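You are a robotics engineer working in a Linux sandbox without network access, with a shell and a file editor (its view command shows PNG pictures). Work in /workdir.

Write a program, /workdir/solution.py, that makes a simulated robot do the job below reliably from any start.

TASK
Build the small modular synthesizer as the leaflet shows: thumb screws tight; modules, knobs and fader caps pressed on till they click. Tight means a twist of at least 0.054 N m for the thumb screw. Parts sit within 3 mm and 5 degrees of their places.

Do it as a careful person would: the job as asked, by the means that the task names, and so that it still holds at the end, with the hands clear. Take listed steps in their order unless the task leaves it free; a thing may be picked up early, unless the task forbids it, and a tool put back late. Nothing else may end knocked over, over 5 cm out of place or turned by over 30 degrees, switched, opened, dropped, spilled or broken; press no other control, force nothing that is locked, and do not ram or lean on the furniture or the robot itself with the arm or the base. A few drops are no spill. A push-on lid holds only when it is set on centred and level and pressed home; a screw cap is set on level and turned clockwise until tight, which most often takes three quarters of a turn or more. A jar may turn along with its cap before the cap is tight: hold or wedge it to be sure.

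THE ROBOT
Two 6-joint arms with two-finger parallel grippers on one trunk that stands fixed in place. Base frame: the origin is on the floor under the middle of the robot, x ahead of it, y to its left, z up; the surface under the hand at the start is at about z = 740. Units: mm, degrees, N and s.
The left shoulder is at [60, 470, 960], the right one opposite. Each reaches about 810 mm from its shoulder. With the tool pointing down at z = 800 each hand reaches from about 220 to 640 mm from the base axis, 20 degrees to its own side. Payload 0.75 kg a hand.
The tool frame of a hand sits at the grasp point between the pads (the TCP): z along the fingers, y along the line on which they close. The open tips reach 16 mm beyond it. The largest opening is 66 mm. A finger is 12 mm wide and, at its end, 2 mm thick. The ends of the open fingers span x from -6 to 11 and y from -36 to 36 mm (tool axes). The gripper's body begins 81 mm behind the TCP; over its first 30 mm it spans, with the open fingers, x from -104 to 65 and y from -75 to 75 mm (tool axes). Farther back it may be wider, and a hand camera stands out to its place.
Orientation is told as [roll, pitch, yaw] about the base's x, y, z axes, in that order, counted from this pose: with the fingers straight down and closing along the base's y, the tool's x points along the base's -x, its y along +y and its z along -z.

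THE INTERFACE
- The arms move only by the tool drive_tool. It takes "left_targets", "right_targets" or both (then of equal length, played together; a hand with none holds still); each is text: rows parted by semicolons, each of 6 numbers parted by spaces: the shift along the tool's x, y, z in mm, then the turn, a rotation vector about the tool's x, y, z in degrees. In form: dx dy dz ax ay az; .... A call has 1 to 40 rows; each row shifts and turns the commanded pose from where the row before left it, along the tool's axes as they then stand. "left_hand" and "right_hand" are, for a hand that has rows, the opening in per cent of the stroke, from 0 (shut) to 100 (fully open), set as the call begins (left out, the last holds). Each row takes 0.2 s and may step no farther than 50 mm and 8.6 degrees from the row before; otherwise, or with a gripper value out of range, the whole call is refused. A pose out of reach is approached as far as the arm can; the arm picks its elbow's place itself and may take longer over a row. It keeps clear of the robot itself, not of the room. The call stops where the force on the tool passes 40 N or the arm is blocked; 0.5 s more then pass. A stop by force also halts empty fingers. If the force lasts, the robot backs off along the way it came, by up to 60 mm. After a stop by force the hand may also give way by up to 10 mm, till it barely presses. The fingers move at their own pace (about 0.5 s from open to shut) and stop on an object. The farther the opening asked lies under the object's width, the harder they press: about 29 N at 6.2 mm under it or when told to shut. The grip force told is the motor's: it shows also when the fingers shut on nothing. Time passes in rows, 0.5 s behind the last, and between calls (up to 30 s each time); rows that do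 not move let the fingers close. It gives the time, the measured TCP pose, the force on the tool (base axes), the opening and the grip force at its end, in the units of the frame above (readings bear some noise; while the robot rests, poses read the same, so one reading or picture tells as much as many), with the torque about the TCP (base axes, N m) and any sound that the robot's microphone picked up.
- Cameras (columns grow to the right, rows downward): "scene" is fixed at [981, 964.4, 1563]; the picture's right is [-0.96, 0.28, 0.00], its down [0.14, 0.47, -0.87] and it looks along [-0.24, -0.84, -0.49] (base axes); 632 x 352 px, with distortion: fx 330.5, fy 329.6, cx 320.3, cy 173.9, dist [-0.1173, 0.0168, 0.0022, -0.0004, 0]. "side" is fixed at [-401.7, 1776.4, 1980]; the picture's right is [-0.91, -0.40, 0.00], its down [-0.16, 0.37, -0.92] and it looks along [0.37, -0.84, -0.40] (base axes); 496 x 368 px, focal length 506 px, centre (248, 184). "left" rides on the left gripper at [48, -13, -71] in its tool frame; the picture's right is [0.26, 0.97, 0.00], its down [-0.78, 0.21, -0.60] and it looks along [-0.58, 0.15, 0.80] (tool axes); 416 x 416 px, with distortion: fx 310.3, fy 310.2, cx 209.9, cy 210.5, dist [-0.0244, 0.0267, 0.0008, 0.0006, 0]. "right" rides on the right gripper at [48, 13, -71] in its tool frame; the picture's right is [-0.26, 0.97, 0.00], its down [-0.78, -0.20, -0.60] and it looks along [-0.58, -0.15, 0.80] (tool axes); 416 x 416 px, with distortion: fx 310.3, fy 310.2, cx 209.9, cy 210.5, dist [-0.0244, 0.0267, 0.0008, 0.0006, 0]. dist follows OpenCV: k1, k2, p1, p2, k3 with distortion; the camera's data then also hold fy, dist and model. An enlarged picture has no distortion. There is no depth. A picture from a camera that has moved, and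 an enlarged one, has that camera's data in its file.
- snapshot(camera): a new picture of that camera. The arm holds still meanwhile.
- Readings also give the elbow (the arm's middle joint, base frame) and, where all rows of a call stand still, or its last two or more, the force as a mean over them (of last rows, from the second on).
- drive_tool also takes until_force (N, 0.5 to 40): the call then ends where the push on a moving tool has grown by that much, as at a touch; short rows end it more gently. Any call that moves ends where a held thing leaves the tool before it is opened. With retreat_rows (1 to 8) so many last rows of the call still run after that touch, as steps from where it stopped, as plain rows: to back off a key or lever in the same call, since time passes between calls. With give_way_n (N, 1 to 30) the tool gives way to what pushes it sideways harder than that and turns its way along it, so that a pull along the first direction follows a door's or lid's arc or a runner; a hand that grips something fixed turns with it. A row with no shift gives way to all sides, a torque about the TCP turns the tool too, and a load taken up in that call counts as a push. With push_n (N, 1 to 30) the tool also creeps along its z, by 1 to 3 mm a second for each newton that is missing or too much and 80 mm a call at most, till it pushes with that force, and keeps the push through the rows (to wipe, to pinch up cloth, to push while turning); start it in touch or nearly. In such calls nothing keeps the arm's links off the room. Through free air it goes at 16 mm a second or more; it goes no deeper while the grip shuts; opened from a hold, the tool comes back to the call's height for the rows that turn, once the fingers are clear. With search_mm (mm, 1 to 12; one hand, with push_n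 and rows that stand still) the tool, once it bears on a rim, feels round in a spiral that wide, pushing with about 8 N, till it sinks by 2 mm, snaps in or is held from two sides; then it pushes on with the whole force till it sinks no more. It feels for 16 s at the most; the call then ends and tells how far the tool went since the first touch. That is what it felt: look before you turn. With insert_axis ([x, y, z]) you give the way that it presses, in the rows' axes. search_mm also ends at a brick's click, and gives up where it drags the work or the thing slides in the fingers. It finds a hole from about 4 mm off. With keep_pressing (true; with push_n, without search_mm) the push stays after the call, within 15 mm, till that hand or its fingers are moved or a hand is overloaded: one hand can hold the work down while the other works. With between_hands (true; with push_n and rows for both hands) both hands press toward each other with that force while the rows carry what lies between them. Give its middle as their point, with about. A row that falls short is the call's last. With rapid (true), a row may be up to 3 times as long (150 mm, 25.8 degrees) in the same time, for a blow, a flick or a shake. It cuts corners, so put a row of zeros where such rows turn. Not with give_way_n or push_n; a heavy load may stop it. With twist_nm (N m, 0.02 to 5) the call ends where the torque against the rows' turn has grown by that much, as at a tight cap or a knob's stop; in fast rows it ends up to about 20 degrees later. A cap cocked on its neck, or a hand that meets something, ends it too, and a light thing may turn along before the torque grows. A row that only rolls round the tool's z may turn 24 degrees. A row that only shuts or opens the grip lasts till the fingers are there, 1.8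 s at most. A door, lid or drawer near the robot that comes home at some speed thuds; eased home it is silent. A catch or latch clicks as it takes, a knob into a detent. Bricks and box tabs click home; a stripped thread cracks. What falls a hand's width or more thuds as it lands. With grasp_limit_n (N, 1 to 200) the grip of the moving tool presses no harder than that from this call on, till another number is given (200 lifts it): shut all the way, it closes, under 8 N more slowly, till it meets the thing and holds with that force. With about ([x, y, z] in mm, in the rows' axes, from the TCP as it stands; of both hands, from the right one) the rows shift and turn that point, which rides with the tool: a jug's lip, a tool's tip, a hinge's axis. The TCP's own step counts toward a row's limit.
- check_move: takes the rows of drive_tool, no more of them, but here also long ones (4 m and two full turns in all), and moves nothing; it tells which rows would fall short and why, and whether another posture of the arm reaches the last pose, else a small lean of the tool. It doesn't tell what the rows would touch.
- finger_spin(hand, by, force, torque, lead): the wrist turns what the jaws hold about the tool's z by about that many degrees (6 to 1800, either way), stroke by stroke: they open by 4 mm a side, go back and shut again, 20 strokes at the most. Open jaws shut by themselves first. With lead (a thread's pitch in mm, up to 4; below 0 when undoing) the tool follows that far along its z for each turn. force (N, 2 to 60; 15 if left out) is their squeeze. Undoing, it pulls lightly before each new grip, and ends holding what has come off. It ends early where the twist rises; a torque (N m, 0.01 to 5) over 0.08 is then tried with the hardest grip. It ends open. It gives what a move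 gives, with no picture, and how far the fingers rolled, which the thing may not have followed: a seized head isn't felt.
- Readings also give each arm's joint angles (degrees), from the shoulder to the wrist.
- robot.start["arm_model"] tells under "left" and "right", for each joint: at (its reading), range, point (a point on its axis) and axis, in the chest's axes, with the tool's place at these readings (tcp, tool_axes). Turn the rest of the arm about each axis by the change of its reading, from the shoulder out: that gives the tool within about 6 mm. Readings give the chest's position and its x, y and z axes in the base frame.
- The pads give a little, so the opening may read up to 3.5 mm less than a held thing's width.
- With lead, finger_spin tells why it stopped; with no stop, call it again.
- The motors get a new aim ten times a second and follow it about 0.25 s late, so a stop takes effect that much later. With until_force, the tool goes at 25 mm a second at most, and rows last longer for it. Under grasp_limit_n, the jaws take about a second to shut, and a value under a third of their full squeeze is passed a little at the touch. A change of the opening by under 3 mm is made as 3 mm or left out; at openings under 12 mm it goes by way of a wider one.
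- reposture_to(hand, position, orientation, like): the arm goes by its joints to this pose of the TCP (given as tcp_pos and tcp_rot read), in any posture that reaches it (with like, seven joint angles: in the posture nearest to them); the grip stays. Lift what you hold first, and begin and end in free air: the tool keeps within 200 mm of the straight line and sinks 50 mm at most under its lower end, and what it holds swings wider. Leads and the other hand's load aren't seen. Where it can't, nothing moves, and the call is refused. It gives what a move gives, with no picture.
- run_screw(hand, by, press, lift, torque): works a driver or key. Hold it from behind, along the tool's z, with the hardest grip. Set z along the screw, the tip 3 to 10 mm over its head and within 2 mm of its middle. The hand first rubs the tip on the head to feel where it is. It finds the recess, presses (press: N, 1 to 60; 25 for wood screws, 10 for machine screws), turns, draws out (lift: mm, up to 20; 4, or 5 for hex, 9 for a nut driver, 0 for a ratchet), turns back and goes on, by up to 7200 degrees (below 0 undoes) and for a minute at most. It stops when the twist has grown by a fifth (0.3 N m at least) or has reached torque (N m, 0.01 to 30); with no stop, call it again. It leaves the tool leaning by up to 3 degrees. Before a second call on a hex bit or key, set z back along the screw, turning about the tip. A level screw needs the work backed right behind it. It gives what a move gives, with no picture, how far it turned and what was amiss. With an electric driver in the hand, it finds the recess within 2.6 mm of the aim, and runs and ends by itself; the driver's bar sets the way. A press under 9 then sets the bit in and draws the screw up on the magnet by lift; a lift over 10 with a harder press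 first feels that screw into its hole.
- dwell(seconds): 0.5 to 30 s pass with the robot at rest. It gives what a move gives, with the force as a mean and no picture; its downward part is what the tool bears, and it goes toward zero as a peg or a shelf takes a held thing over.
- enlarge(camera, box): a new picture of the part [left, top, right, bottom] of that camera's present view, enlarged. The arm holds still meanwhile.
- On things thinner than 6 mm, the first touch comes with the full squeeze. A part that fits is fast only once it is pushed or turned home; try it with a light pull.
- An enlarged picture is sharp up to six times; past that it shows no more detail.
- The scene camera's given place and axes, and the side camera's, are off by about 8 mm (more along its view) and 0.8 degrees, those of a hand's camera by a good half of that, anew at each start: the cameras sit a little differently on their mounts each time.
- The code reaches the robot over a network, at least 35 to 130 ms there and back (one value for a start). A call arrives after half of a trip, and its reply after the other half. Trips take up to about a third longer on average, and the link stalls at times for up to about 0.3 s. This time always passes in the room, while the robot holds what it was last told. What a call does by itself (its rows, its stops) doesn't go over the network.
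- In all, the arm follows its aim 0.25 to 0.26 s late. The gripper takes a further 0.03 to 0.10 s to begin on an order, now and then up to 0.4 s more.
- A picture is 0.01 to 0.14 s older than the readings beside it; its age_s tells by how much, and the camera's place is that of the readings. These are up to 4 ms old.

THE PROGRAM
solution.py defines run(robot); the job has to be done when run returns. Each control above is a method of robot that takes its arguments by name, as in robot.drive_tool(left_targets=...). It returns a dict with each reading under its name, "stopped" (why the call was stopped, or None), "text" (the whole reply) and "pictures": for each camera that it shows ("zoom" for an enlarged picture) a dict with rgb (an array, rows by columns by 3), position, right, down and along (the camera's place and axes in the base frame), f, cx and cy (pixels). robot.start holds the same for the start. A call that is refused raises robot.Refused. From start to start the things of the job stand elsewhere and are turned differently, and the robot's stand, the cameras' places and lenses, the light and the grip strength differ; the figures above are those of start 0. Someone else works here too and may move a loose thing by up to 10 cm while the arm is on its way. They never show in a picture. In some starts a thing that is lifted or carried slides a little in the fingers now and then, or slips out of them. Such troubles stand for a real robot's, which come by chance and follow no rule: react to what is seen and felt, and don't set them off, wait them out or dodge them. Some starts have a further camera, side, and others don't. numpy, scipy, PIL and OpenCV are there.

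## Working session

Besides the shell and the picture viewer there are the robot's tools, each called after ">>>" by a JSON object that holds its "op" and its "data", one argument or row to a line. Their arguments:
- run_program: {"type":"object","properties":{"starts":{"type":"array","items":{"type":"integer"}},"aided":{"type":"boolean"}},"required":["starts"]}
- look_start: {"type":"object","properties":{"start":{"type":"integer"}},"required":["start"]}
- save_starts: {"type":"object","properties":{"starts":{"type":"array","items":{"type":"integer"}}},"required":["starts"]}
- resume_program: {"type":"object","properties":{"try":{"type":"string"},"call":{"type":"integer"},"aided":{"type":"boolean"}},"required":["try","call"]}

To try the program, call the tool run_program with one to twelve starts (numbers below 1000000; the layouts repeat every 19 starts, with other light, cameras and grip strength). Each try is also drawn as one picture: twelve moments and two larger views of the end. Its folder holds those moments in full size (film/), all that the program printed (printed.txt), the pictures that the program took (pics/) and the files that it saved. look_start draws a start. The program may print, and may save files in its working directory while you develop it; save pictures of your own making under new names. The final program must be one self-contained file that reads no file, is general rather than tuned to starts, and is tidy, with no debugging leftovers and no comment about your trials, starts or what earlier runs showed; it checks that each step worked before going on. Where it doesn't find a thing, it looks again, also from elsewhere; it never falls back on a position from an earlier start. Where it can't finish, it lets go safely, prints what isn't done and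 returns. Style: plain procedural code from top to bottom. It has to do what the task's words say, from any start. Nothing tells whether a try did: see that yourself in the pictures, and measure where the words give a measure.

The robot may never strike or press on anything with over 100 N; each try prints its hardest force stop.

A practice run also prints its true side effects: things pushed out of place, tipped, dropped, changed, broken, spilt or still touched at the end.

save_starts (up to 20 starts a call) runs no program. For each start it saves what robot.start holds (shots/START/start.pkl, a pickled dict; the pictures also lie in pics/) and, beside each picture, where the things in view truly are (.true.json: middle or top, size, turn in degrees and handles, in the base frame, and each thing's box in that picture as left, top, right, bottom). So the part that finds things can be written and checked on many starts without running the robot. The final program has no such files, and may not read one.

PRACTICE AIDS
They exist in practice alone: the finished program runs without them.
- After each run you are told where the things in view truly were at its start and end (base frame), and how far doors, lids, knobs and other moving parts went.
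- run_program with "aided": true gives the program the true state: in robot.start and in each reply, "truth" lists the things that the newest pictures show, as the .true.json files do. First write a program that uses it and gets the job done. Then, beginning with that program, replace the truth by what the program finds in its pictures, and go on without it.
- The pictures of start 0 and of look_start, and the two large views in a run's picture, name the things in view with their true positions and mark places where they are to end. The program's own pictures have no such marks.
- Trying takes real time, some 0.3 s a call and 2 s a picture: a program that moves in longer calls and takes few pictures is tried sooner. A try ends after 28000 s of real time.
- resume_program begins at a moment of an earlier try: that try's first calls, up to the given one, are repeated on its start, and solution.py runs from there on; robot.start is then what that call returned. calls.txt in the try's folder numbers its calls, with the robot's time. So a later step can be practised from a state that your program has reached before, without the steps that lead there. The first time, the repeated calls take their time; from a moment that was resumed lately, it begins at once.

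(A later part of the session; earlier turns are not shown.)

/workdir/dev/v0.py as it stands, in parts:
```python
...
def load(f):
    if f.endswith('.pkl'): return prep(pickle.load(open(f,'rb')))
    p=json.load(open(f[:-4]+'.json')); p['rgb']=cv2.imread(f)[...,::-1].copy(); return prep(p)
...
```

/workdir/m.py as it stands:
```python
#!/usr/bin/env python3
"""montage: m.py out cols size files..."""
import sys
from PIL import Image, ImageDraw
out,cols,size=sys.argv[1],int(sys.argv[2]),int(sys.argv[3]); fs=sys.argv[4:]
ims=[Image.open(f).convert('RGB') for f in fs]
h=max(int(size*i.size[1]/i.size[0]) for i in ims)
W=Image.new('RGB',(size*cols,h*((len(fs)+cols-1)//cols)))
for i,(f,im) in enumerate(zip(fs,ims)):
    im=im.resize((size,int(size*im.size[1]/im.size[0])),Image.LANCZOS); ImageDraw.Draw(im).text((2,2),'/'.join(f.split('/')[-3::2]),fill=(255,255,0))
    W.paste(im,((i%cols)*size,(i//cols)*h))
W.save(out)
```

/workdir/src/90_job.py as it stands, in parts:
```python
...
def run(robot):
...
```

>>> {"op": "run_program", "data": {
  "starts": [117,118,119,120,123,124,125,126,127,129,131,132]
}}

```text
start 117: the program ran to its end; ended at 2404 s after 1726 calls; force stops 0; side effects: none; picture: runs/033_start117/film.png
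truly, at the start (base frame, mm): small synthesizer case middle [426.0, -6.0, 762.0], turned -100.0 degrees; walnut cheek middle [488.0, -305.0, 772.0], turned 0.0 degrees; walnut cheek middle [631.0, -373.0, 763.0], turned -26.0 degrees; oscillator module middle [377.0, 292.0, 773.0], turned 7.0 degrees; filter module middle [509.0, 308.0, 773.0], turned 7.0 degrees; envelope module middle [629.0, 380.0, 761.0], turned -11.0 degrees; mixer module middle [309.0, 283.0, 773.0], turned 7.0 degrees; output module middle [446.0, 300.0, 773.0], turned 7.0 degrees; thumb screw middle [457.0, -239.0, 756.0], turned 158.0 degrees; thumb screw middle [425.0, -269.0, 763.0], turned -90.0 degrees; thumb screw middle [452.0, -315.0, 756.0], turned 55.0 degrees; thumb screw middle [457.0, -366.0, 756.0], turned 74.0 degrees; thumb screw middle [404.0, -327.0, 756.0], turned 87.0 degrees; red topped knob middle [565.0, -418.0, 748.0], turned 101.0 degrees; red topped knob middle [370.0, -330.0, 757.0], turned -90.0 degrees; blue topped knob middle [315.0, -380.0, 757.0], turned -90.0 degrees
truly, at the end (base frame, mm): small synthesizer case middle [421.0, -10.0, 762.0], turned -100.0 degrees; walnut cheek middle [398.0, -148.0, 771.0], turned 80.0 degrees; walnut cheek middle [444.0, 129.0, 771.0], turned -100.0 degrees; oscillator module middle [437.0, 86.0, 783.0], turned -100.0 degrees; filter module middle [428.0, 33.0, 783.0], turned -99.0 degrees; envelope module middle [420.0, -15.0, 783.0], turned -100.0 degrees; mixer module middle [412.0, -63.0, 783.0], turned -99.0 degrees; output module middle [404.0, -111.0, 783.0], turned -99.0 degrees; thumb screw middle [372.0, 43.0, 788.0], turned -59.0 degrees; thumb screw middle [381.0, 96.0, 788.0], turned -121.0 degrees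; thumb screw middle [356.0, -53.0, 788.0], turned -12.0 degrees; thumb screw middle [364.0, -5.0, 788.0], turned 20.0 degrees; thumb screw middle [348.0, -101.0, 788.0], turned -48.0 degrees; red topped knob middle [423.0, 89.0, 797.0], turned 59.0 degrees; red topped knob middle [457.0, 83.0, 797.0], turned 176.0 degrees; blue topped knob middle [414.0, 36.0, 797.0], turned 117.0 degrees
Mishap: the grasp of the screw failed
Mishap: the screw couldn't be grasped where it lay
The synthesizer is built.

start 118: the program ran to its end; ended at 2009 s after 1562 calls; force stops 0; side effects: none; picture: runs/033_start118/film.png
truly, at the start (base frame, mm): small synthesizer case middle [446.0, -76.0, 762.0], turned -93.0 degrees; walnut cheek middle [438.0, -355.0, 772.0], turned 0.0 degrees; walnut cheek middle [568.0, -396.0, 763.0], turned -149.0 degrees; oscillator module middle [334.0, 240.0, 773.0], turned 8.0 degrees; filter module middle [466.0, 258.0, 773.0], turned 8.0 degrees; envelope module middle [529.0, 267.0, 773.0], turned 8.0 degrees; mixer module middle [266.0, 230.0, 773.0], turned 8.0 degrees; output module middle [403.0, 249.0, 773.0], turned 8.0 degrees; thumb screw middle [375.0, -283.0, 763.0], turned -90.0 degrees; thumb screw middle [375.0, -319.0, 763.0], turned -90.0 degrees; thumb screw middle [375.0, -355.0, 763.0], turned -90.0 degrees; thumb screw middle [375.0, -391.0, 763.0], turned -90.0 degrees; thumb screw middle [375.0, -427.0, 763.0], turned -90.0 degrees; red topped knob middle [330.0, -384.0, 757.0], turned 152.0 degrees; yellow topped knob middle [320.0, -430.0, 757.0], turned -90.0 degrees; green fader cap middle [403.0, -487.0, 746.0], turned 92.0 degrees
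truly, at the end (base frame, mm): small synthesizer case middle [438.0, -79.0, 762.0], turned -92.0 degrees; walnut cheek middle [433.0, -219.0, 771.0], turned -92.0 degrees; walnut cheek middle [444.0, 62.0, 771.0], turned 88.0 degrees; oscillator module middle [442.0, 18.0, 783.0], turned -92.0 degrees; filter module middle [440.0, -35.0, 783.0], turned -92.0 degrees; envelope module middle [438.0, -84.0, 783.0], turned -92.0 degrees; mixer module middle [436.0, -133.0, 783.0], turned -92.0 degrees; output module middle [434.0, -182.0, 783.0], turned -92.0 degrees; thumb screw middle [385.0, 21.0, 788.0], turned -52.0 degrees; thumb screw middle [383.0, -33.0, 788.0], turned 105.0 degrees; thumb screw middle [381.0, -82.0, 788.0], turned -97.0 degrees; thumb screw middle [379.0, -131.0, 788.0], turned -104.0 degrees; thumb screw middle [377.0, -179.0, 788.0], turned -129.0 degrees; red topped knob middle [428.0, 19.0, 797.0], turned 156.0 degrees; blue topped knob middle [426.0, -35.0, 797.0], turned 38.0 degrees; blue topped knob middle [460.0, -36.0, 797.0], turned -144.0 degrees
Mishap: the cheek slipped out of the fingers
Mishap: the white module slipped out of the fingers
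The synthesizer is built.

start 119: the program ran to its end; ended at 1977 s after 1491 calls; force stops 0; side effects: none; picture: runs/033_start119/film.png
truly, at the start (base frame, mm): small synthesizer case middle [451.0, 83.0, 762.0], turned -80.0 degrees; walnut cheek middle [488.0, -205.0, 772.0], turned 0.0 degrees; walnut cheek middle [630.0, -243.0, 763.0], turned -20.0 degrees; oscillator module middle [385.0, 350.0, 773.0], turned 1.0 degrees; filter module middle [518.0, 353.0, 773.0], turned 1.0 degrees; envelope module middle [642.0, 443.0, 759.0], turned 179.0 degrees; mixer module middle [316.0, 349.0, 773.0], turned 1.0 degrees; output module middle [454.0, 352.0, 773.0], turned 1.0 degrees; thumb screw middle [425.0, -133.0, 763.0], turned -90.0 degrees; thumb screw middle [425.0, -169.0, 763.0], turned -90.0 degrees; thumb screw middle [425.0, -205.0, 763.0], turned -90.0 degrees; thumb screw middle [425.0, -241.0, 763.0], turned -90.0 degrees; thumb screw middle [425.0, -277.0, 763.0], turned -90.0 degrees; red topped knob middle [315.0, -180.0, 757.0], turned -90.0 degrees; red topped knob middle [370.0, -230.0, 757.0], turned -90.0 degrees; blue topped knob middle [548.0, -318.0, 748.0], turned -4.0 degrees
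truly, at the end (base frame, mm): small synthesizer case middle [445.0, 82.0, 762.0], turned -80.0 degrees; walnut cheek middle [468.0, -56.0, 771.0], turned 100.0 degrees; walnut cheek middle [422.0, 220.0, 771.0], turned -80.0 degrees; oscillator module middle [429.0, 178.0, 783.0], turned -80.0 degrees; filter module middle [438.0, 125.0, 783.0], turned -81.0 degrees; envelope module middle [446.0, 77.0, 783.0], turned -80.0 degrees; mixer module middle [454.0, 29.0, 783.0], turned -80.0 degrees; output module middle [462.0, -19.0, 783.0], turned -81.0 degrees; thumb screw middle [373.0, 169.0, 788.0], turned -109.0 degrees; thumb screw middle [381.0, 116.0, 788.0], turned -130.0 degrees; thumb screw middle [389.0, 68.0, 788.0], turned -131.0 degrees; thumb screw middle [398.0, 19.0, 788.0], turned 46.0 degrees; red topped knob middle [448.0, 182.0, 797.0], turned 179.0 degrees; red topped knob middle [415.0, 176.0, 797.0], turned 32.0 degrees; blue topped knob middle [424.0, 123.0, 797.0], turned -46.0 degrees; blue topped knob middle [457.0, 128.0, 797.0], turned -30.0 degrees
The synthesizer is built.

start 120: the program ran to its end; ended at 2175 s after 1617 calls; force stops 0; side effects: none; picture: runs/033_start120/film.png
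truly, at the start (base frame, mm): small synthesizer case middle [443.0, 78.0, 762.0], turned -84.0 degrees; walnut cheek middle [438.0, -205.0, 772.0], turned 0.0 degrees; walnut cheek middle [575.0, -242.0, 768.0], turned 131.0 degrees; oscillator module middle [329.0, 360.0, 773.0], turned 0.0 degrees; filter module middle [462.0, 360.0, 773.0], turned 0.0 degrees; envelope module middle [615.0, 388.0, 759.0], turned 16.0 degrees; mixer module middle [260.0, 360.0, 773.0], turned 0.0 degrees; output module middle [398.0, 360.0, 773.0], turned 0.0 degrees; thumb screw middle [375.0, -133.0, 763.0], turned -90.0 degrees; thumb screw middle [375.0, -169.0, 763.0], turned -90.0 degrees; thumb screw middle [375.0, -205.0, 763.0], turned -90.0 degrees; thumb screw middle [406.0, -171.0, 756.0], turned -7.0 degrees; thumb screw middle [401.0, -285.0, 756.0], turned 123.0 degrees; red topped knob middle [320.0, -230.0, 757.0], turned -90.0 degrees; blue topped knob middle [473.0, -235.0, 757.0], turned -136.0 degrees; yellow topped knob middle [320.0, -280.0, 757.0], turned -90.0 degrees
truly, at the end (base frame, mm): small synthesizer case middle [436.0, 79.0, 762.0], turned -84.0 degrees; walnut cheek middle [450.0, -60.0, 771.0], turned 96.0 degrees; walnut cheek middle [421.0, 219.0, 771.0], turned -84.0 degrees; oscillator module middle [426.0, 176.0, 783.0], turned -83.0 degrees; filter module middle [431.0, 123.0, 783.0], turned -84.0 degrees; envelope module middle [436.0, 74.0, 783.0], turned -84.0 degrees; mixer module middle [441.0, 26.0, 783.0], turned -84.0 degrees; output module middle [446.0, -23.0, 783.0], turned -84.0 degrees; thumb screw middle [375.0, 117.0, 788.0], turned -26.0 degrees; thumb screw middle [380.0, 69.0, 788.0], turned -54.0 degrees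; thumb screw middle [384.0, 20.0, 788.0], turned 162.0 degrees; red topped knob middle [412.0, 175.0, 797.0], turned 31.0 degrees; red topped knob middle [446.0, 179.0, 797.0], turned 56.0 degrees; blue topped knob middle [417.0, 121.0, 797.0], turned -52.0 degrees; blue topped knob middle [451.0, 125.0, 797.0], turned -2.0 degrees; yellow topped knob middle [456.0, 76.0, 797.0], turned 32.0 degrees
The synthesizer is built.

start 123: the program ran to its end; ended at 2547 s after 1974 calls; force stops 0; side effects: none; picture: runs/033_start123/film.png
truly, at the start (base frame, mm): small synthesizer case middle [492.0, 144.0, 762.0], turned -87.0 degrees; walnut cheek middle [488.0, -155.0, 772.0], turned 0.0 degrees; walnut cheek middle [621.0, -158.0, 763.0], turned 15.0 degrees; oscillator module middle [376.0, 406.0, 773.0], turned 3.0 degrees; filter module middle [508.0, 412.0, 773.0], turned 3.0 degrees; envelope module middle [596.0, 512.0, 759.0], turned -88.0 degrees; mixer module middle [307.0, 403.0, 773.0], turned 3.0 degrees; output module middle [444.0, 409.0, 773.0], turned 3.0 degrees; thumb screw middle [446.0, -76.0, 756.0], turned 155.0 degrees; thumb screw middle [455.0, -216.0, 756.0], turned -131.0 degrees; thumb screw middle [457.0, -116.0, 756.0], turned -141.0 degrees; thumb screw middle [425.0, -191.0, 763.0], turned -90.0 degrees; thumb screw middle [425.0, -227.0, 763.0], turned -90.0 degrees; red topped knob middle [302.0, -154.0, 757.0], turned 0.0 degrees; red topped knob middle [370.0, -180.0, 757.0], turned -90.0 degrees; blue topped knob middle [310.0, -264.0, 748.0], turned 106.0 degrees
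truly, at the end (base frame, mm): small synthesizer case middle [488.0, 148.0, 762.0], turned -87.0 degrees; walnut cheek middle [495.0, 8.0, 771.0], turned -87.0 degrees; walnut cheek middle [481.0, 288.0, 771.0], turned 93.0 degrees; oscillator module middle [483.0, 245.0, 783.0], turned -87.0 degrees; filter module middle [486.0, 191.0, 783.0], turned -87.0 degrees; envelope module middle [488.0, 143.0, 783.0], turned -87.0 degrees; mixer module middle [491.0, 94.0, 783.0], turned -87.0 degrees; output module middle [493.0, 45.0, 783.0], turned -87.0 degrees; thumb screw middle [431.0, 140.0, 788.0], turned -109.0 degrees; thumb screw middle [434.0, 91.0, 788.0], turned -124.0 degrees; thumb screw middle [429.0, 189.0, 788.0], turned -157.0 degrees; red topped knob middle [503.0, 246.0, 797.0], turned -95.0 degrees; red topped knob middle [469.0, 245.0, 797.0], turned 25.0 degrees; blue topped knob middle [472.0, 191.0, 797.0], turned -141.0 degrees; blue topped knob middle [506.0, 192.0, 797.0], turned 8.0 degrees; yellow topped knob middle [508.0, 144.0, 797.0], turned 69.0 degrees
Mishap: the yellow module isn't fast
Mishap: the screw doesn't go into the rack
The synthesizer is built.

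start 124: the program ran to its end; ended at 2224 s after 1710 calls; force stops 0; side effects: none; picture: runs/033_start124/film.png
truly, at the start (base frame, mm): small synthesizer case middle [420.0, 124.0, 762.0], turned -91.0 degrees; walnut cheek middle [488.0, -155.0, 772.0], turned 0.0 degrees; walnut cheek middle [624.0, -81.0, 763.0], turned 0.0 degrees; oscillator module middle [378.0, 467.0, 773.0], turned -6.0 degrees; filter module middle [510.0, 453.0, 773.0], turned -6.0 degrees; envelope module middle [645.0, 466.0, 759.0], turned 111.0 degrees; mixer module middle [310.0, 475.0, 773.0], turned -6.0 degrees; output module middle [447.0, 460.0, 773.0], turned -6.0 degrees; thumb screw middle [425.0, -83.0, 763.0], turned -90.0 degrees; thumb screw middle [425.0, -119.0, 763.0], turned -90.0 degrees; thumb screw middle [457.0, -119.0, 756.0], turned 55.0 degrees; thumb screw middle [425.0, -191.0, 763.0], turned -90.0 degrees; thumb screw middle [444.0, -227.0, 756.0], turned -123.0 degrees; red topped knob middle [370.0, -180.0, 757.0], turned -90.0 degrees; blue topped knob middle [299.0, -227.0, 757.0], turned -178.0 degrees; blue topped knob middle [370.0, -80.0, 757.0], turned -90.0 degrees
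truly, at the end (base frame, mm): small synthesizer case middle [417.0, 126.0, 762.0], turned -91.0 degrees; walnut cheek middle [415.0, -15.0, 771.0], turned 89.0 degrees; walnut cheek middle [419.0, 266.0, 771.0], turned 89.0 degrees; oscillator module middle [418.0, 224.0, 783.0], turned -91.0 degrees; filter module middle [417.0, 170.0, 783.0], turned -91.0 degrees; envelope module middle [417.0, 121.0, 783.0], turned -91.0 degrees; mixer module middle [416.0, 72.0, 783.0], turned -91.0 degrees; output module middle [415.0, 24.0, 783.0], turned -91.0 degrees; thumb screw middle [360.0, 171.0, 788.0], turned -8.0 degrees; thumb screw middle [359.0, 73.0, 788.0], turned -161.0 degrees; thumb screw middle [360.0, 122.0, 788.0], turned -67.0 degrees; red topped knob middle [438.0, 223.0, 797.0], turned 171.0 degrees; red topped knob middle [404.0, 224.0, 797.0], turned -120.0 degrees; blue topped knob middle [403.0, 170.0, 797.0], turned 129.0 degrees; blue topped knob middle [437.0, 170.0, 797.0], turned -9.0 degrees; yellow topped knob middle [437.0, 121.0, 797.0], turned -133.0 degrees
Mishap: the screw couldn't be grasped where it lay
The synthesizer is built.

start 125: the program ran to its end; ended at 2351 s after 1843 calls; force stops 0; side effects: none; picture: runs/033_start125/film.png
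truly, at the start (base frame, mm): small synthesizer case middle [460.0, 87.0, 762.0], turned -94.0 degrees; walnut cheek middle [438.0, -205.0, 772.0], turned 0.0 degrees; walnut cheek middle [560.0, -196.0, 748.0], turned -1.0 degrees; oscillator module middle [329.0, 360.0, 773.0], turned 0.0 degrees; filter module middle [462.0, 360.0, 773.0], turned 0.0 degrees; envelope module middle [526.0, 360.0, 773.0], turned 0.0 degrees; mixer module middle [260.0, 360.0, 773.0], turned 0.0 degrees; output module middle [398.0, 360.0, 773.0], turned 0.0 degrees; thumb screw middle [375.0, -133.0, 763.0], turned -90.0 degrees; thumb screw middle [404.0, -165.0, 756.0], turned -73.0 degrees; thumb screw middle [344.0, -247.0, 756.0], turned 115.0 degrees; thumb screw middle [403.0, -127.0, 756.0], turned 103.0 degrees; thumb screw middle [375.0, -277.0, 763.0], turned -90.0 degrees; red topped knob middle [320.0, -230.0, 757.0], turned -90.0 degrees; blue topped knob middle [516.0, -318.0, 748.0], turned -180.0 degrees; blue topped knob middle [338.0, -140.0, 757.0], turned 41.0 degrees
truly, at the end (base frame, mm): small synthesizer case middle [454.0, 85.0, 762.0], turned -95.0 degrees; walnut cheek middle [442.0, -54.0, 771.0], turned 85.0 degrees; walnut cheek middle [466.0, 225.0, 771.0], turned -95.0 degrees; oscillator module middle [462.0, 183.0, 783.0], turned -94.0 degrees; filter module middle [457.0, 129.0, 783.0], turned -95.0 degrees; envelope module middle [453.0, 80.0, 783.0], turned -94.0 degrees; mixer module middle [449.0, 32.0, 783.0], turned -95.0 degrees; output module middle [445.0, -17.0, 783.0], turned -94.0 degrees; thumb screw middle [392.0, 36.0, 788.0], turned -43.0 degrees; thumb screw middle [396.0, 85.0, 788.0], turned 17.0 degrees; thumb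 screw middle [400.0, 134.0, 788.0], turned 24.0 degrees; red topped knob middle [482.0, 181.0, 797.0], turned 65.0 degrees; red topped knob middle [448.0, 184.0, 797.0], turned 112.0 degrees; blue topped knob middle [443.0, 130.0, 797.0], turned -179.0 degrees; blue topped knob middle [477.0, 127.0, 797.0], turned 167.0 degrees; yellow topped knob middle [473.0, 79.0, 797.0], turned 166.0 degrees
Mishap: the grasp of the screw failed
Mishap: the grasp of the screw failed
The synthesizer is built.

start 126: the program ran to its end; ended at 2173 s after 1691 calls; force stops 0; side effects: none; picture: runs/033_start126/film.png
truly, at the start (base frame, mm): small synthesizer case middle [450.0, 23.0, 762.0], turned -82.0 degrees; walnut cheek middle [438.0, -255.0, 772.0], turned 0.0 degrees; walnut cheek middle [591.0, -272.0, 763.0], turned -152.0 degrees; oscillator module middle [333.0, 362.0, 773.0], turned -8.0 degrees; filter module middle [465.0, 343.0, 773.0], turned -8.0 degrees; envelope module middle [528.0, 334.0, 773.0], turned -8.0 degrees; mixer module middle [265.0, 372.0, 773.0], turned -8.0 degrees; output module middle [402.0, 352.0, 773.0], turned -8.0 degrees; green fader cap middle [475.0, -373.0, 749.0], turned -84.0 degrees; knob board middle [380.0, -255.0, 750.0], turned -90.0 degrees; module holder middle [399.0, 352.0, 757.0], turned -8.0 degrees; synthesizer leaflet middle [724.0, 28.0, 873.0], turned -87.0 degrees; yellow plug middle [671.0, -416.0, 751.0], turned 0.0 degrees; yellow patch lead middle [691.0, -310.0, 748.0]; yellow plug middle [711.0, -416.0, 751.0], turned 0.0 degrees; black cable mat middle [730.0, -335.0, 742.0], turned -90.0 degrees
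truly, at the end (base frame, mm): small synthesizer case middle [443.0, 23.0, 762.0], turned -82.0 degrees; walnut cheek middle [464.0, -116.0, 771.0], turned -82.0 degrees; walnut cheek middle [423.0, 161.0, 771.0], turned -81.0 degrees; oscillator module middle [428.0, 119.0, 783.0], turned -82.0 degrees; filter module middle [436.0, 66.0, 783.0], turned -81.0 degrees; envelope module middle [443.0, 18.0, 783.0], turned -82.0 degrees; mixer module middle [451.0, -31.0, 783.0], turned -82.0 degrees; output module middle [458.0, -79.0, 783.0], turned -82.0 degrees; thumb screw middle [387.0, 9.0, 788.0], turned -179.0 degrees; thumb screw middle [394.0, -39.0, 788.0], turned -131.0 degrees; thumb screw middle [380.0, 58.0, 788.0], turned -14.0 degrees; red topped knob middle [448.0, 122.0, 796.0], turned -132.0 degrees; red topped knob middle [415.0, 117.0, 796.0], turned -89.0 degrees; blue topped knob middle [422.0, 64.0, 797.0], turned -126.0 degrees; blue topped knob middle [456.0, 69.0, 797.0], turned -45.0 degrees; yellow topped knob middle [463.0, 21.0, 797.0], turned 137.0 degrees
Mishap: the blue module slipped out of the fingers
The synthesizer is built.

start 127: the program ran to its end; ended at 2502 s after 1831 calls; force stops 1, the hardest at 52 N; side effects: none; picture: runs/033_start127/film.png
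truly, at the start (base frame, mm): small synthesizer case middle [419.0, -81.0, 762.0], turned -90.0 degrees; walnut cheek middle [488.0, -355.0, 772.0], turned 0.0 degrees; walnut cheek middle [635.0, -302.0, 763.0], turned -178.0 degrees; oscillator module middle [376.0, 241.0, 773.0], turned 9.0 degrees; filter module middle [507.0, 262.0, 773.0], turned 9.0 degrees; envelope module middle [630.0, 339.0, 759.0], turned -142.0 degrees; mixer module middle [308.0, 230.0, 773.0], turned 9.0 degrees; output module middle [444.0, 252.0, 773.0], turned 9.0 degrees; thumb screw middle [455.0, -363.0, 755.0], turned 80.0 degrees; thumb screw middle [454.0, -285.0, 755.0], turned 68.0 degrees; thumb screw middle [404.0, -360.0, 755.0], turned -168.0 degrees; thumb screw middle [425.0, -391.0, 763.0], turned -90.0 degrees; thumb screw middle [406.0, -430.0, 756.0], turned -8.0 degrees; red topped knob middle [315.0, -330.0, 757.0], turned -90.0 degrees; red topped knob middle [370.0, -380.0, 757.0], turned -90.0 degrees; blue topped knob middle [365.0, -482.0, 748.0], turned 166.0 degrees
truly, at the end (base frame, mm): small synthesizer case middle [418.0, -84.0, 762.0], turned -89.0 degrees; walnut cheek middle [419.0, -224.0, 771.0], turned -90.0 degrees; walnut cheek middle [417.0, 57.0, 771.0], turned 90.0 degrees; oscillator module middle [417.0, 14.0, 783.0], turned -89.0 degrees; filter module middle [417.0, -40.0, 783.0], turned -89.0 degrees; envelope module middle [418.0, -89.0, 783.0], turned -89.0 degrees; mixer module middle [418.0, -137.0, 783.0], turned -89.0 degrees; output module middle [419.0, -186.0, 783.0], turned -89.0 degrees; thumb screw middle [361.0, -89.0, 788.0], turned -30.0 degrees; thumb screw middle [360.0, -40.0, 788.0], turned -114.0 degrees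; thumb screw middle [361.0, -138.0, 788.0], turned -50.0 degrees; thumb screw middle [362.0, -187.0, 788.0], turned -171.0 degrees; red topped knob middle [437.0, 14.0, 797.0], turned -64.0 degrees; red topped knob middle [403.0, 14.0, 797.0], turned -170.0 degrees; blue topped knob middle [403.0, -40.0, 797.0], turned 142.0 degrees; blue topped knob middle [437.0, -40.0, 797.0], turned -69.0 degrees
Mishap: the screw couldn't be grasped where it lay
Mishap: the grasp of the screw failed
Mishap: stopped in row 21 (left hand): the force on the tool passed its limit at 52 N (the readings are from after the stop); the commanded pose is now the measured one
The synthesizer is built.

start 129: the program ran to its end; ended at 2333 s after 1708 calls; force stops 0; side effects: none; picture: runs/033_start129/film.png
truly, at the start (base frame, mm): small synthesizer case middle [542.0, -68.0, 762.0], turned -103.0 degrees; walnut cheek middle [538.0, -355.0, 772.0], turned 0.0 degrees; walnut cheek middle [668.0, -433.0, 763.0], turned -149.0 degrees; oscillator module middle [430.0, 187.0, 773.0], turned -2.0 degrees; filter module middle [563.0, 183.0, 773.0], turned -2.0 degrees; envelope module middle [627.0, 181.0, 773.0], turned -2.0 degrees; mixer module middle [361.0, 189.0, 773.0], turned -2.0 degrees; output module middle [499.0, 185.0, 773.0], turned -2.0 degrees; thumb screw middle [475.0, -283.0, 763.0], turned -90.0 degrees; thumb screw middle [475.0, -319.0, 763.0], turned -90.0 degrees; thumb screw middle [501.0, -309.0, 756.0], turned -157.0 degrees; thumb screw middle [503.0, -397.0, 756.0], turned -159.0 degrees; thumb screw middle [502.0, -348.0, 756.0], turned 24.0 degrees; red topped knob middle [365.0, -330.0, 757.0], turned -90.0 degrees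; red topped knob middle [438.0, -370.0, 757.0], turned -41.0 degrees; blue topped knob middle [365.0, -430.0, 757.0], turned -90.0 degrees
truly, at the end (base frame, mm): small synthesizer case middle [537.0, -69.0, 762.0], turned -103.0 degrees; walnut cheek middle [506.0, -207.0, 771.0], turned 77.0 degrees; walnut cheek middle [568.0, 68.0, 771.0], turned 77.0 degrees; oscillator module middle [558.0, 26.0, 783.0], turned -103.0 degrees; filter module middle [546.0, -27.0, 783.0], turned -102.0 degrees; envelope module middle [535.0, -74.0, 783.0], turned -103.0 degrees; mixer module middle [525.0, -122.0, 783.0], turned -103.0 degrees; output module middle [514.0, -169.0, 783.0], turned -102.0 degrees; thumb screw middle [503.0, 38.0, 788.0], turned 46.0 degrees; thumb screw middle [491.0, -14.0, 788.0], turned 119.0 degrees; thumb screw middle [480.0, -62.0, 788.0], turned -97.0 degrees; thumb screw middle [458.0, -157.0, 788.0], turned 99.0 degrees; thumb screw middle [469.0, -109.0, 788.0], turned -83.0 degrees; red topped knob middle [578.0, 22.0, 797.0], turned 33.0 degrees; red topped knob middle [544.0, 29.0, 797.0], turned 97.0 degrees; blue topped knob middle [533.0, -24.0, 797.0], turned -65.0 degrees
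Mishap: the cheek slipped out of the fingers
Mishap: the yellow module isn't fast
The synthesizer is built.

start 131: the program ran to its end; ended at 2708 s after 1993 calls; force stops 0; side effects: none; picture: runs/033_start131/film.png
truly, at the start (base frame, mm): small synthesizer case middle [420.0, -11.0, 762.0], turned -97.0 degrees; walnut cheek middle [438.0, -305.0, 772.0], turned 0.0 degrees; walnut cheek middle [571.0, -286.0, 748.0], turned -9.0 degrees; oscillator module middle [329.0, 279.0, 773.0], turned 15.0 degrees; filter module middle [457.0, 314.0, 773.0], turned 15.0 degrees; envelope module middle [519.0, 330.0, 773.0], turned 15.0 degrees; mixer module middle [262.0, 261.0, 773.0], turned 15.0 degrees; output module middle [395.0, 297.0, 773.0], turned 15.0 degrees; thumb screw middle [353.0, -222.0, 755.0], turned 35.0 degrees; thumb screw middle [403.0, -383.0, 755.0], turned 61.0 degrees; thumb screw middle [398.0, -300.0, 755.0], turned 42.0 degrees; thumb screw middle [348.0, -361.0, 755.0], turned 149.0 degrees; thumb screw middle [400.0, -243.0, 755.0], turned 136.0 degrees; red topped knob middle [316.0, -318.0, 757.0], turned -8.0 degrees; blue topped knob middle [262.0, -273.0, 757.0], turned -117.0 degrees; blue topped knob middle [320.0, -230.0, 757.0], turned -90.0 degrees
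truly, at the end (base frame, mm): small synthesizer case middle [413.0, -16.0, 762.0], turned -97.0 degrees; walnut cheek middle [397.0, -155.0, 771.0], turned 83.0 degrees; walnut cheek middle [429.0, 124.0, 771.0], turned -97.0 degrees; oscillator module middle [424.0, 81.0, 783.0], turned -97.0 degrees; filter module middle [418.0, 28.0, 783.0], turned -96.0 degrees; envelope module middle [412.0, -21.0, 783.0], turned -96.0 degrees; mixer module middle [407.0, -69.0, 783.0], turned -96.0 degrees; output module middle [401.0, -118.0, 783.0], turned -96.0 degrees; thumb screw middle [368.0, 88.0, 788.0], turned 119.0 degrees; thumb screw middle [345.0, -111.0, 788.0], turned -44.0 degrees; thumb screw middle [356.0, -14.0, 788.0], turned 169.0 degrees; thumb screw middle [350.0, -63.0, 788.0], turned 105.0 degrees; thumb screw middle [361.0, 34.0, 788.0], turned -102.0 degrees; red topped knob middle [410.0, 83.0, 797.0], turned -135.0 degrees; red topped knob middle [444.0, 79.0, 797.0], turned -133.0 degrees; blue topped knob middle [404.0, 29.0, 797.0], turned -72.0 degrees
Mishap: the white knob couldn't be grasped where it lay
The synthesizer is built.

start 132: the program ran to its end; ended at 2674 s after 2056 calls; force stops 0; side effects: none; picture: runs/033_start132/film.png
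truly, at the start (base frame, mm): small synthesizer case middle [468.0, 84.0, 762.0], turned -71.0 degrees; walnut cheek middle [488.0, -205.0, 772.0], turned 0.0 degrees; walnut cheek middle [548.0, -272.0, 772.0], turned -179.0 degrees; oscillator module middle [389.0, 339.0, 773.0], turned 0.0 degrees; filter module middle [522.0, 339.0, 773.0], turned 0.0 degrees; envelope module middle [649.0, 358.0, 764.0], turned 90.0 degrees; mixer module middle [320.0, 340.0, 773.0], turned 0.0 degrees; output module middle [458.0, 339.0, 773.0], turned 0.0 degrees; thumb screw middle [425.0, -133.0, 763.0], turned -90.0 degrees; thumb screw middle [456.0, -125.0, 755.0], turned -46.0 degrees; thumb screw middle [425.0, -205.0, 763.0], turned -90.0 degrees; thumb screw middle [425.0, -241.0, 763.0], turned -90.0 degrees; thumb screw middle [425.0, -277.0, 763.0], turned -90.0 degrees; red topped knob middle [315.0, -180.0, 757.0], turned -90.0 degrees; red topped knob middle [392.0, -207.0, 757.0], turned -83.0 degrees; blue topped knob middle [324.0, -322.0, 748.0], turned 3.0 degrees
truly, at the end (base frame, mm): small synthesizer case middle [463.0, 84.0, 762.0], turned -72.0 degrees; walnut cheek middle [508.0, -49.0, 771.0], turned -72.0 degrees; walnut cheek middle [419.0, 217.0, 771.0], turned -72.0 degrees; oscillator module middle [432.0, 176.0, 783.0], turned -71.0 degrees; filter module middle [449.0, 125.0, 783.0], turned -71.0 degrees; envelope module middle [465.0, 79.0, 783.0], turned -71.0 degrees; mixer module middle [480.0, 33.0, 783.0], turned -71.0 degrees; output module middle [496.0, -14.0, 783.0], turned -72.0 degrees; thumb screw middle [395.0, 107.0, 788.0], turned -77.0 degrees; thumb screw middle [411.0, 61.0, 788.0], turned -109.0 degrees; thumb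 screw middle [426.0, 15.0, 788.0], turned -41.0 degrees; red topped knob middle [451.0, 183.0, 796.0], turned -53.0 degrees; red topped knob middle [419.0, 172.0, 796.0], turned -150.0 degrees; blue topped knob middle [436.0, 121.0, 797.0], turned 99.0 degrees; blue topped knob middle [468.0, 132.0, 797.0], turned -6.0 degrees; yellow topped knob middle [484.0, 85.0, 797.0], turned -86.0 degrees
Mishap: the cheek doesn't go in
Mishap: the blue module isn't fast
Mishap: the grasp of the screw failed
The synthesizer is built.
```

```bash
cd /workdir
ls runs/033_start127/pics | tail -3; ls runs/033_start127/pics | wc -l; head -3 runs/033_start127/calls.txt; grep -v "drive_tool$\|snapshot$\|enlarge$" runs/033_start127/calls.txt | cut -c1-150 | head -30
python3 m.py /tmp/a.png 4 416 $(for s in 117 118 119 120 123 124 125 126 127 129 131 132; do ls runs/033_start$s/pics/*.png | sort -V | tail -1; done)
```

```text
983_zoom.png
992_zoom.json
992_zoom.png
728
1 1.1 s dwell
2 2.4 s drive_tool
3 5.6 s drive_tool
1 1.1 s dwell
```

View /tmp/a.png

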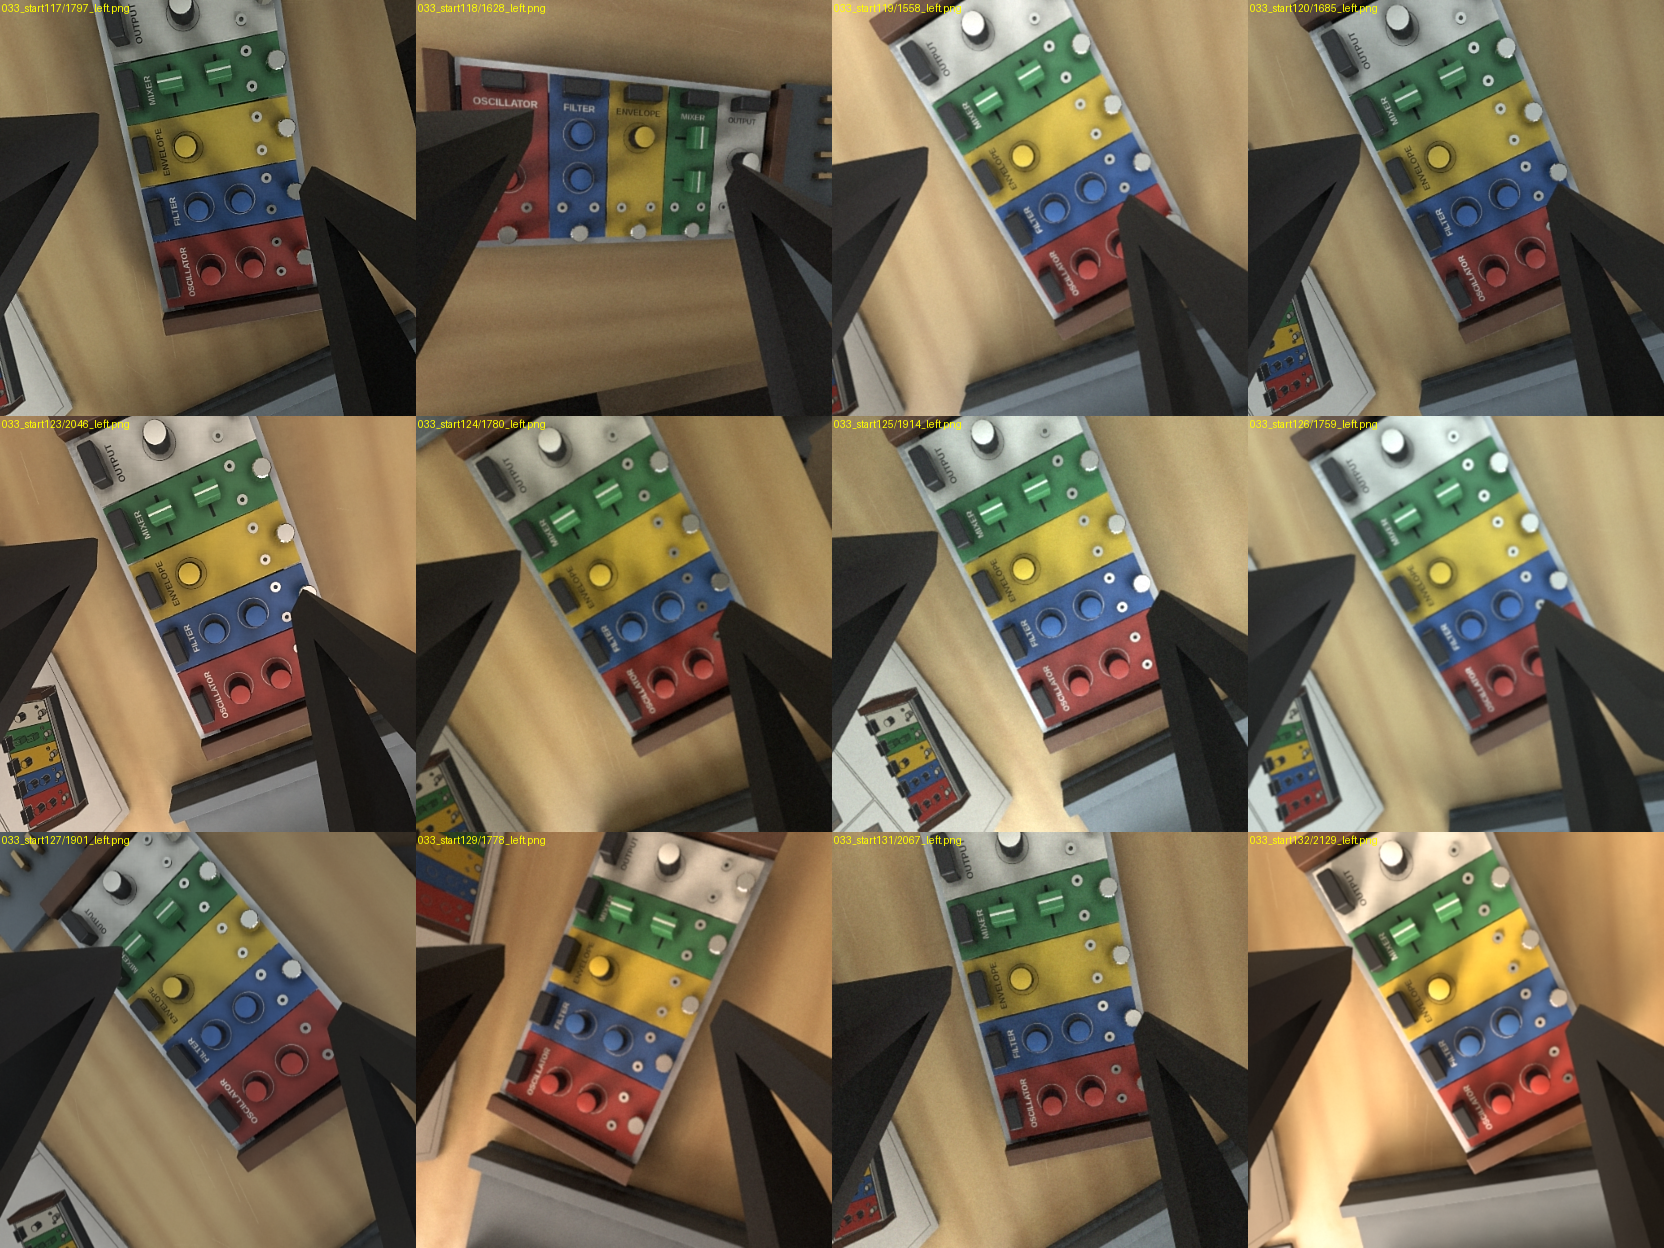

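```bash
cd /workdir; python3 - <<'E'
import numpy as np
L=[l.split() for l in open('runs/033_start127/calls.txt')]
t=np.array([float(l[1]) for l in L]); d=np.diff(t,prepend=0)
for i in range(len(L)):
    if L[i][3]=='drive_tool' and d[i]<0.87 and d[i-1]>1.5: print([(l[0],l[1],l[3][:4]) for l in L[i-3:i+4]])
E
python3 m.py /tmp/a.png 6 280 $(for s in 119 120 123 124 125 126 127 132; do ls runs/033_start$s/pics/*.png | sort -V | tail -4 | head -3; done)
```

```text
[('321', '443.4', 'driv'), ('322', '445.0', 'driv'), ('323', '446.6', 'driv'), ('324', '447.3', 'driv'), ('325', '448.9', 'driv'), ('326', '450.5', 'driv'), ('327', '451.4', 'driv')]
[('575', '743.6', 'driv'), ('576', '745.1', 'driv'), ('577', '746.7', 'driv'), ('578', '747.4', 'driv'), ('579', '749.0', 'driv'), ('580', '750.8', 'driv'), ('581', '751.5', 'driv')]
[('578', '747.4', 'driv'), ('579', '749.0', 'driv'), ('580', '750.8', 'driv'), ('581', '751.5', 'driv'), ('582', '752.5', 'driv'), ('583', '754.3', 'driv'), ('584', '756.6', 'driv')]
[('1237', '1699.7', 'driv'), ('1238', '1700.7', 'driv'), ('1239', '1702.5', 'driv'), ('1240', '1703.3', 'driv'), ('1241', '1704.5', 'driv'), ('1242', '1705.2', 'driv'), ('1243', '1705.3', 'enla')]
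[('1681', '2279.0', 'enla'), ('1682', '2290.8', 'driv'), ('1683', '2295.8', 'driv'), ('1684', '2296.6', 'driv'), ('1685', '2298.2', 'driv'), ('1686', '2300.2', 'driv'), ('1687', '2301.0', 'driv')]
[('1684', '2296.6', 'driv'), ('1685', '2298.2', 'driv'), ('1686', '2300.2', 'driv'), ('1687', '2301.0', 'driv'), ('1688', '2309.0', 'driv'), ('1689', '2309.0', 'enla'), ('1690', '2310.7', 'driv')]
[('1819', '2484.3', 'driv'), ('1820', '2485.9', 'driv'), ('1821', '2487.5', 'driv'), ('1822', '2488.2', 'driv'), ('1823', '2489.2', 'driv'), ('1824', '2491.0', 'driv'), ('1825', '2491.9', 'driv')]
```

View /tmp/a.png

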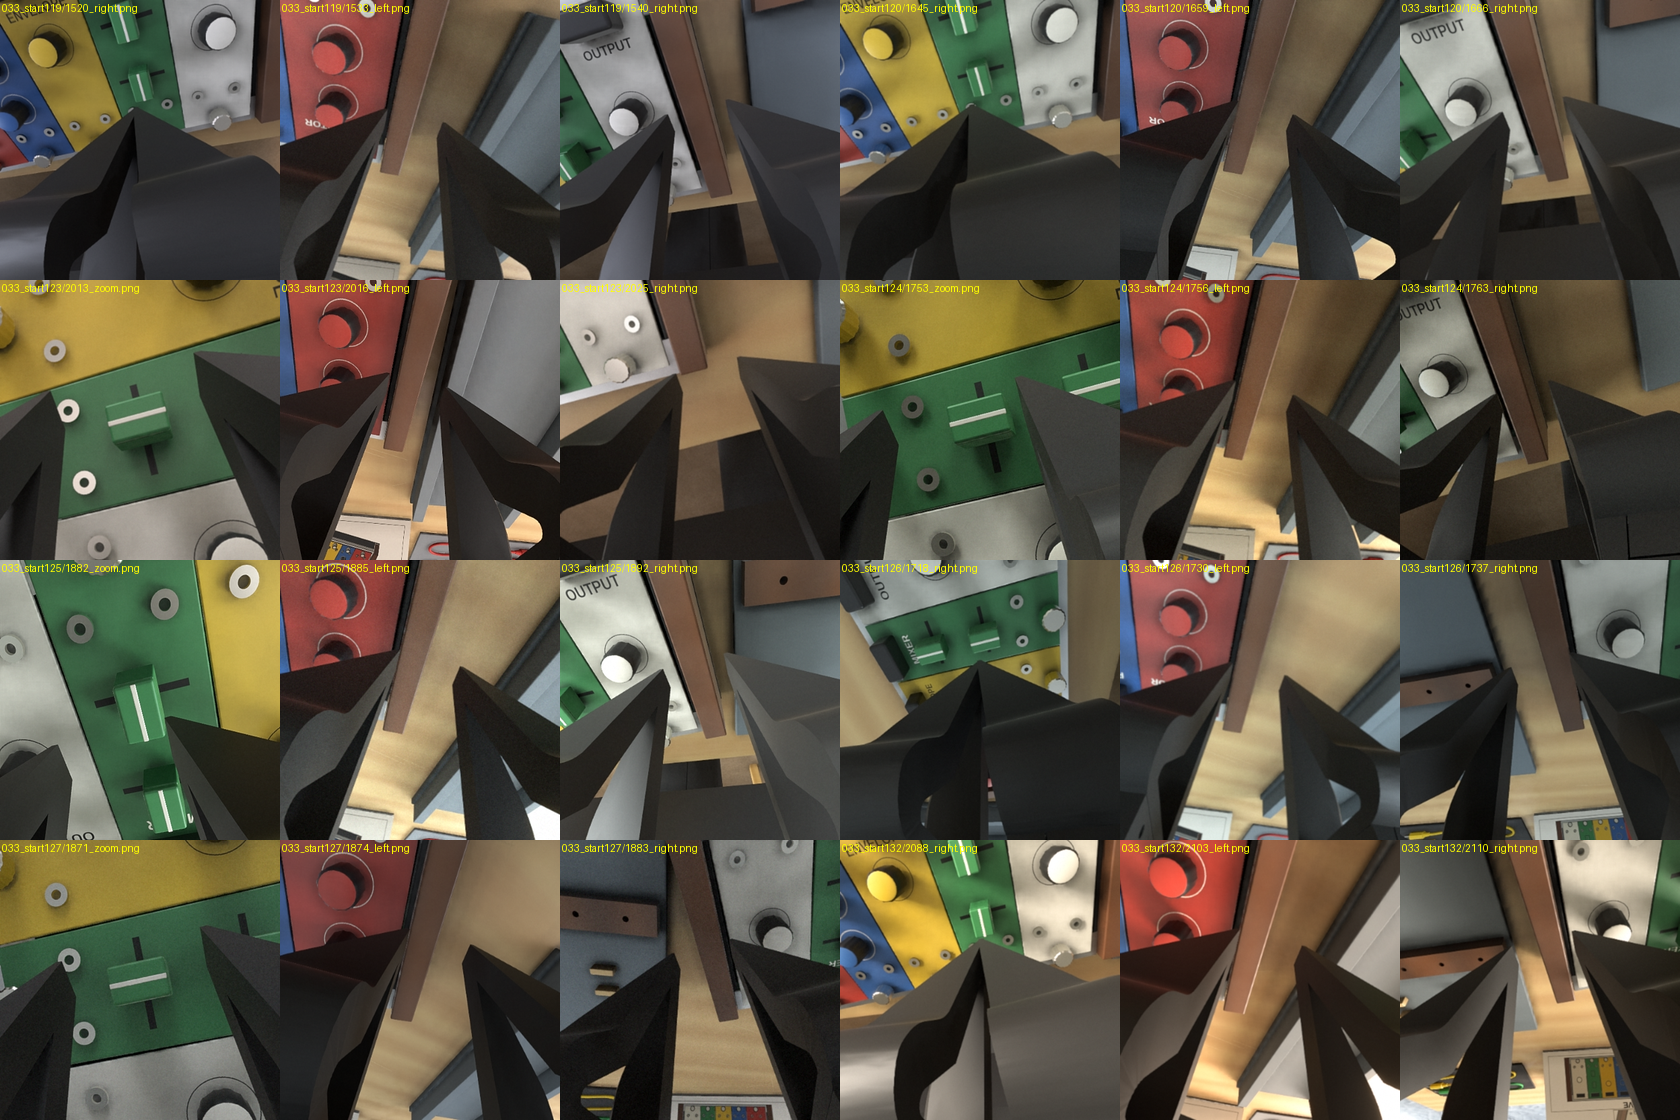

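```bash
cd /workdir; python3 - <<'E'
import json,glob,re,subprocess
L=[l.split() for l in open('runs/033_start127/calls.txt')]
pc=[l for l in L if l[3] in('snapshot','enlarge')]
P=sorted(glob.glob('runs/033_start127/pics/*.png'),key=lambda f:int(re.search(r'/(\d+)_\w+\.png',f)[1]))[-len(pc):]
sel=[(l,p) for l,p in zip(pc,P) if 1670<int(l[0])<1705]
for l,p in sel:
    j=json.load(open(p[:-3]+'json')); print(l[:2],p[-14:],[round(v) for v in j['position']],[round(v,2) for v in j['along']])
subprocess.run(['python3','m.py','/tmp/a.png','5','330']+[p for l,p in sel])
E
```

```text
['1673', '2271.0'] /1742_zoom.png [326, -191, 843] [-0.67, 0.12, -0.73]
['1681', '2279.0'] /1750_zoom.png [323, -192, 865] [-0.69, 0.13, -0.71]
['1689', '2309.0'] /1759_zoom.png [249, -101, 855] [0.18, -0.9, -0.39]
['1698', '2317.9'] /1768_zoom.png [248, -97, 802] [0.18, -0.91, -0.38]
['1701', '2326.2'] /1771_zoom.png [426, 336, 829] [-0.14, 0.86, -0.48]
```

View /tmp/a.png

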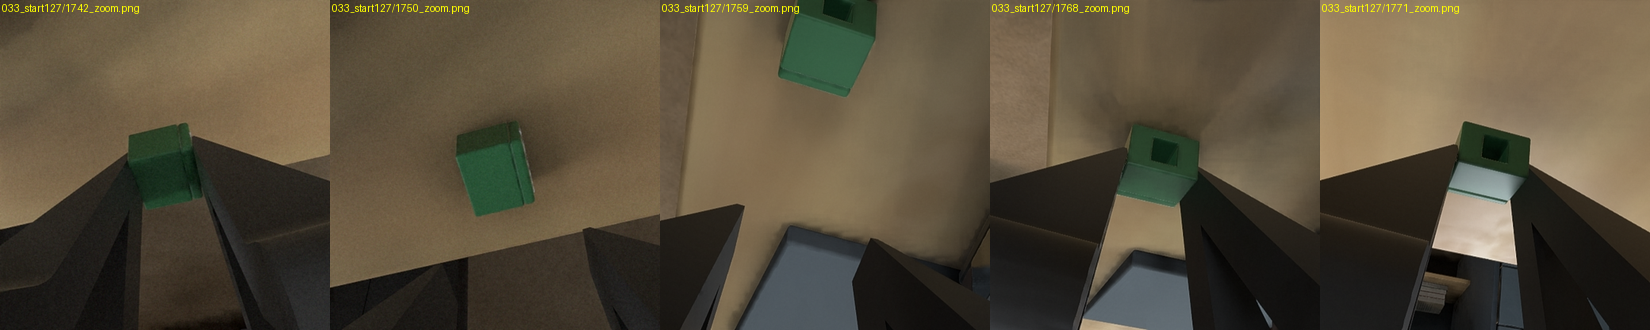

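```bash
cd /workdir; cat > solution.py <<'E'
def run(robot):
    print(robot.start['text'])
    robot.snapshot(camera='scene')
    robot.enlarge(camera='scene', box=[220, 100, 480, 300])
    robot.snapshot(camera='left')
    robot.snapshot(camera='right')
E
```

```text
(no output)
```

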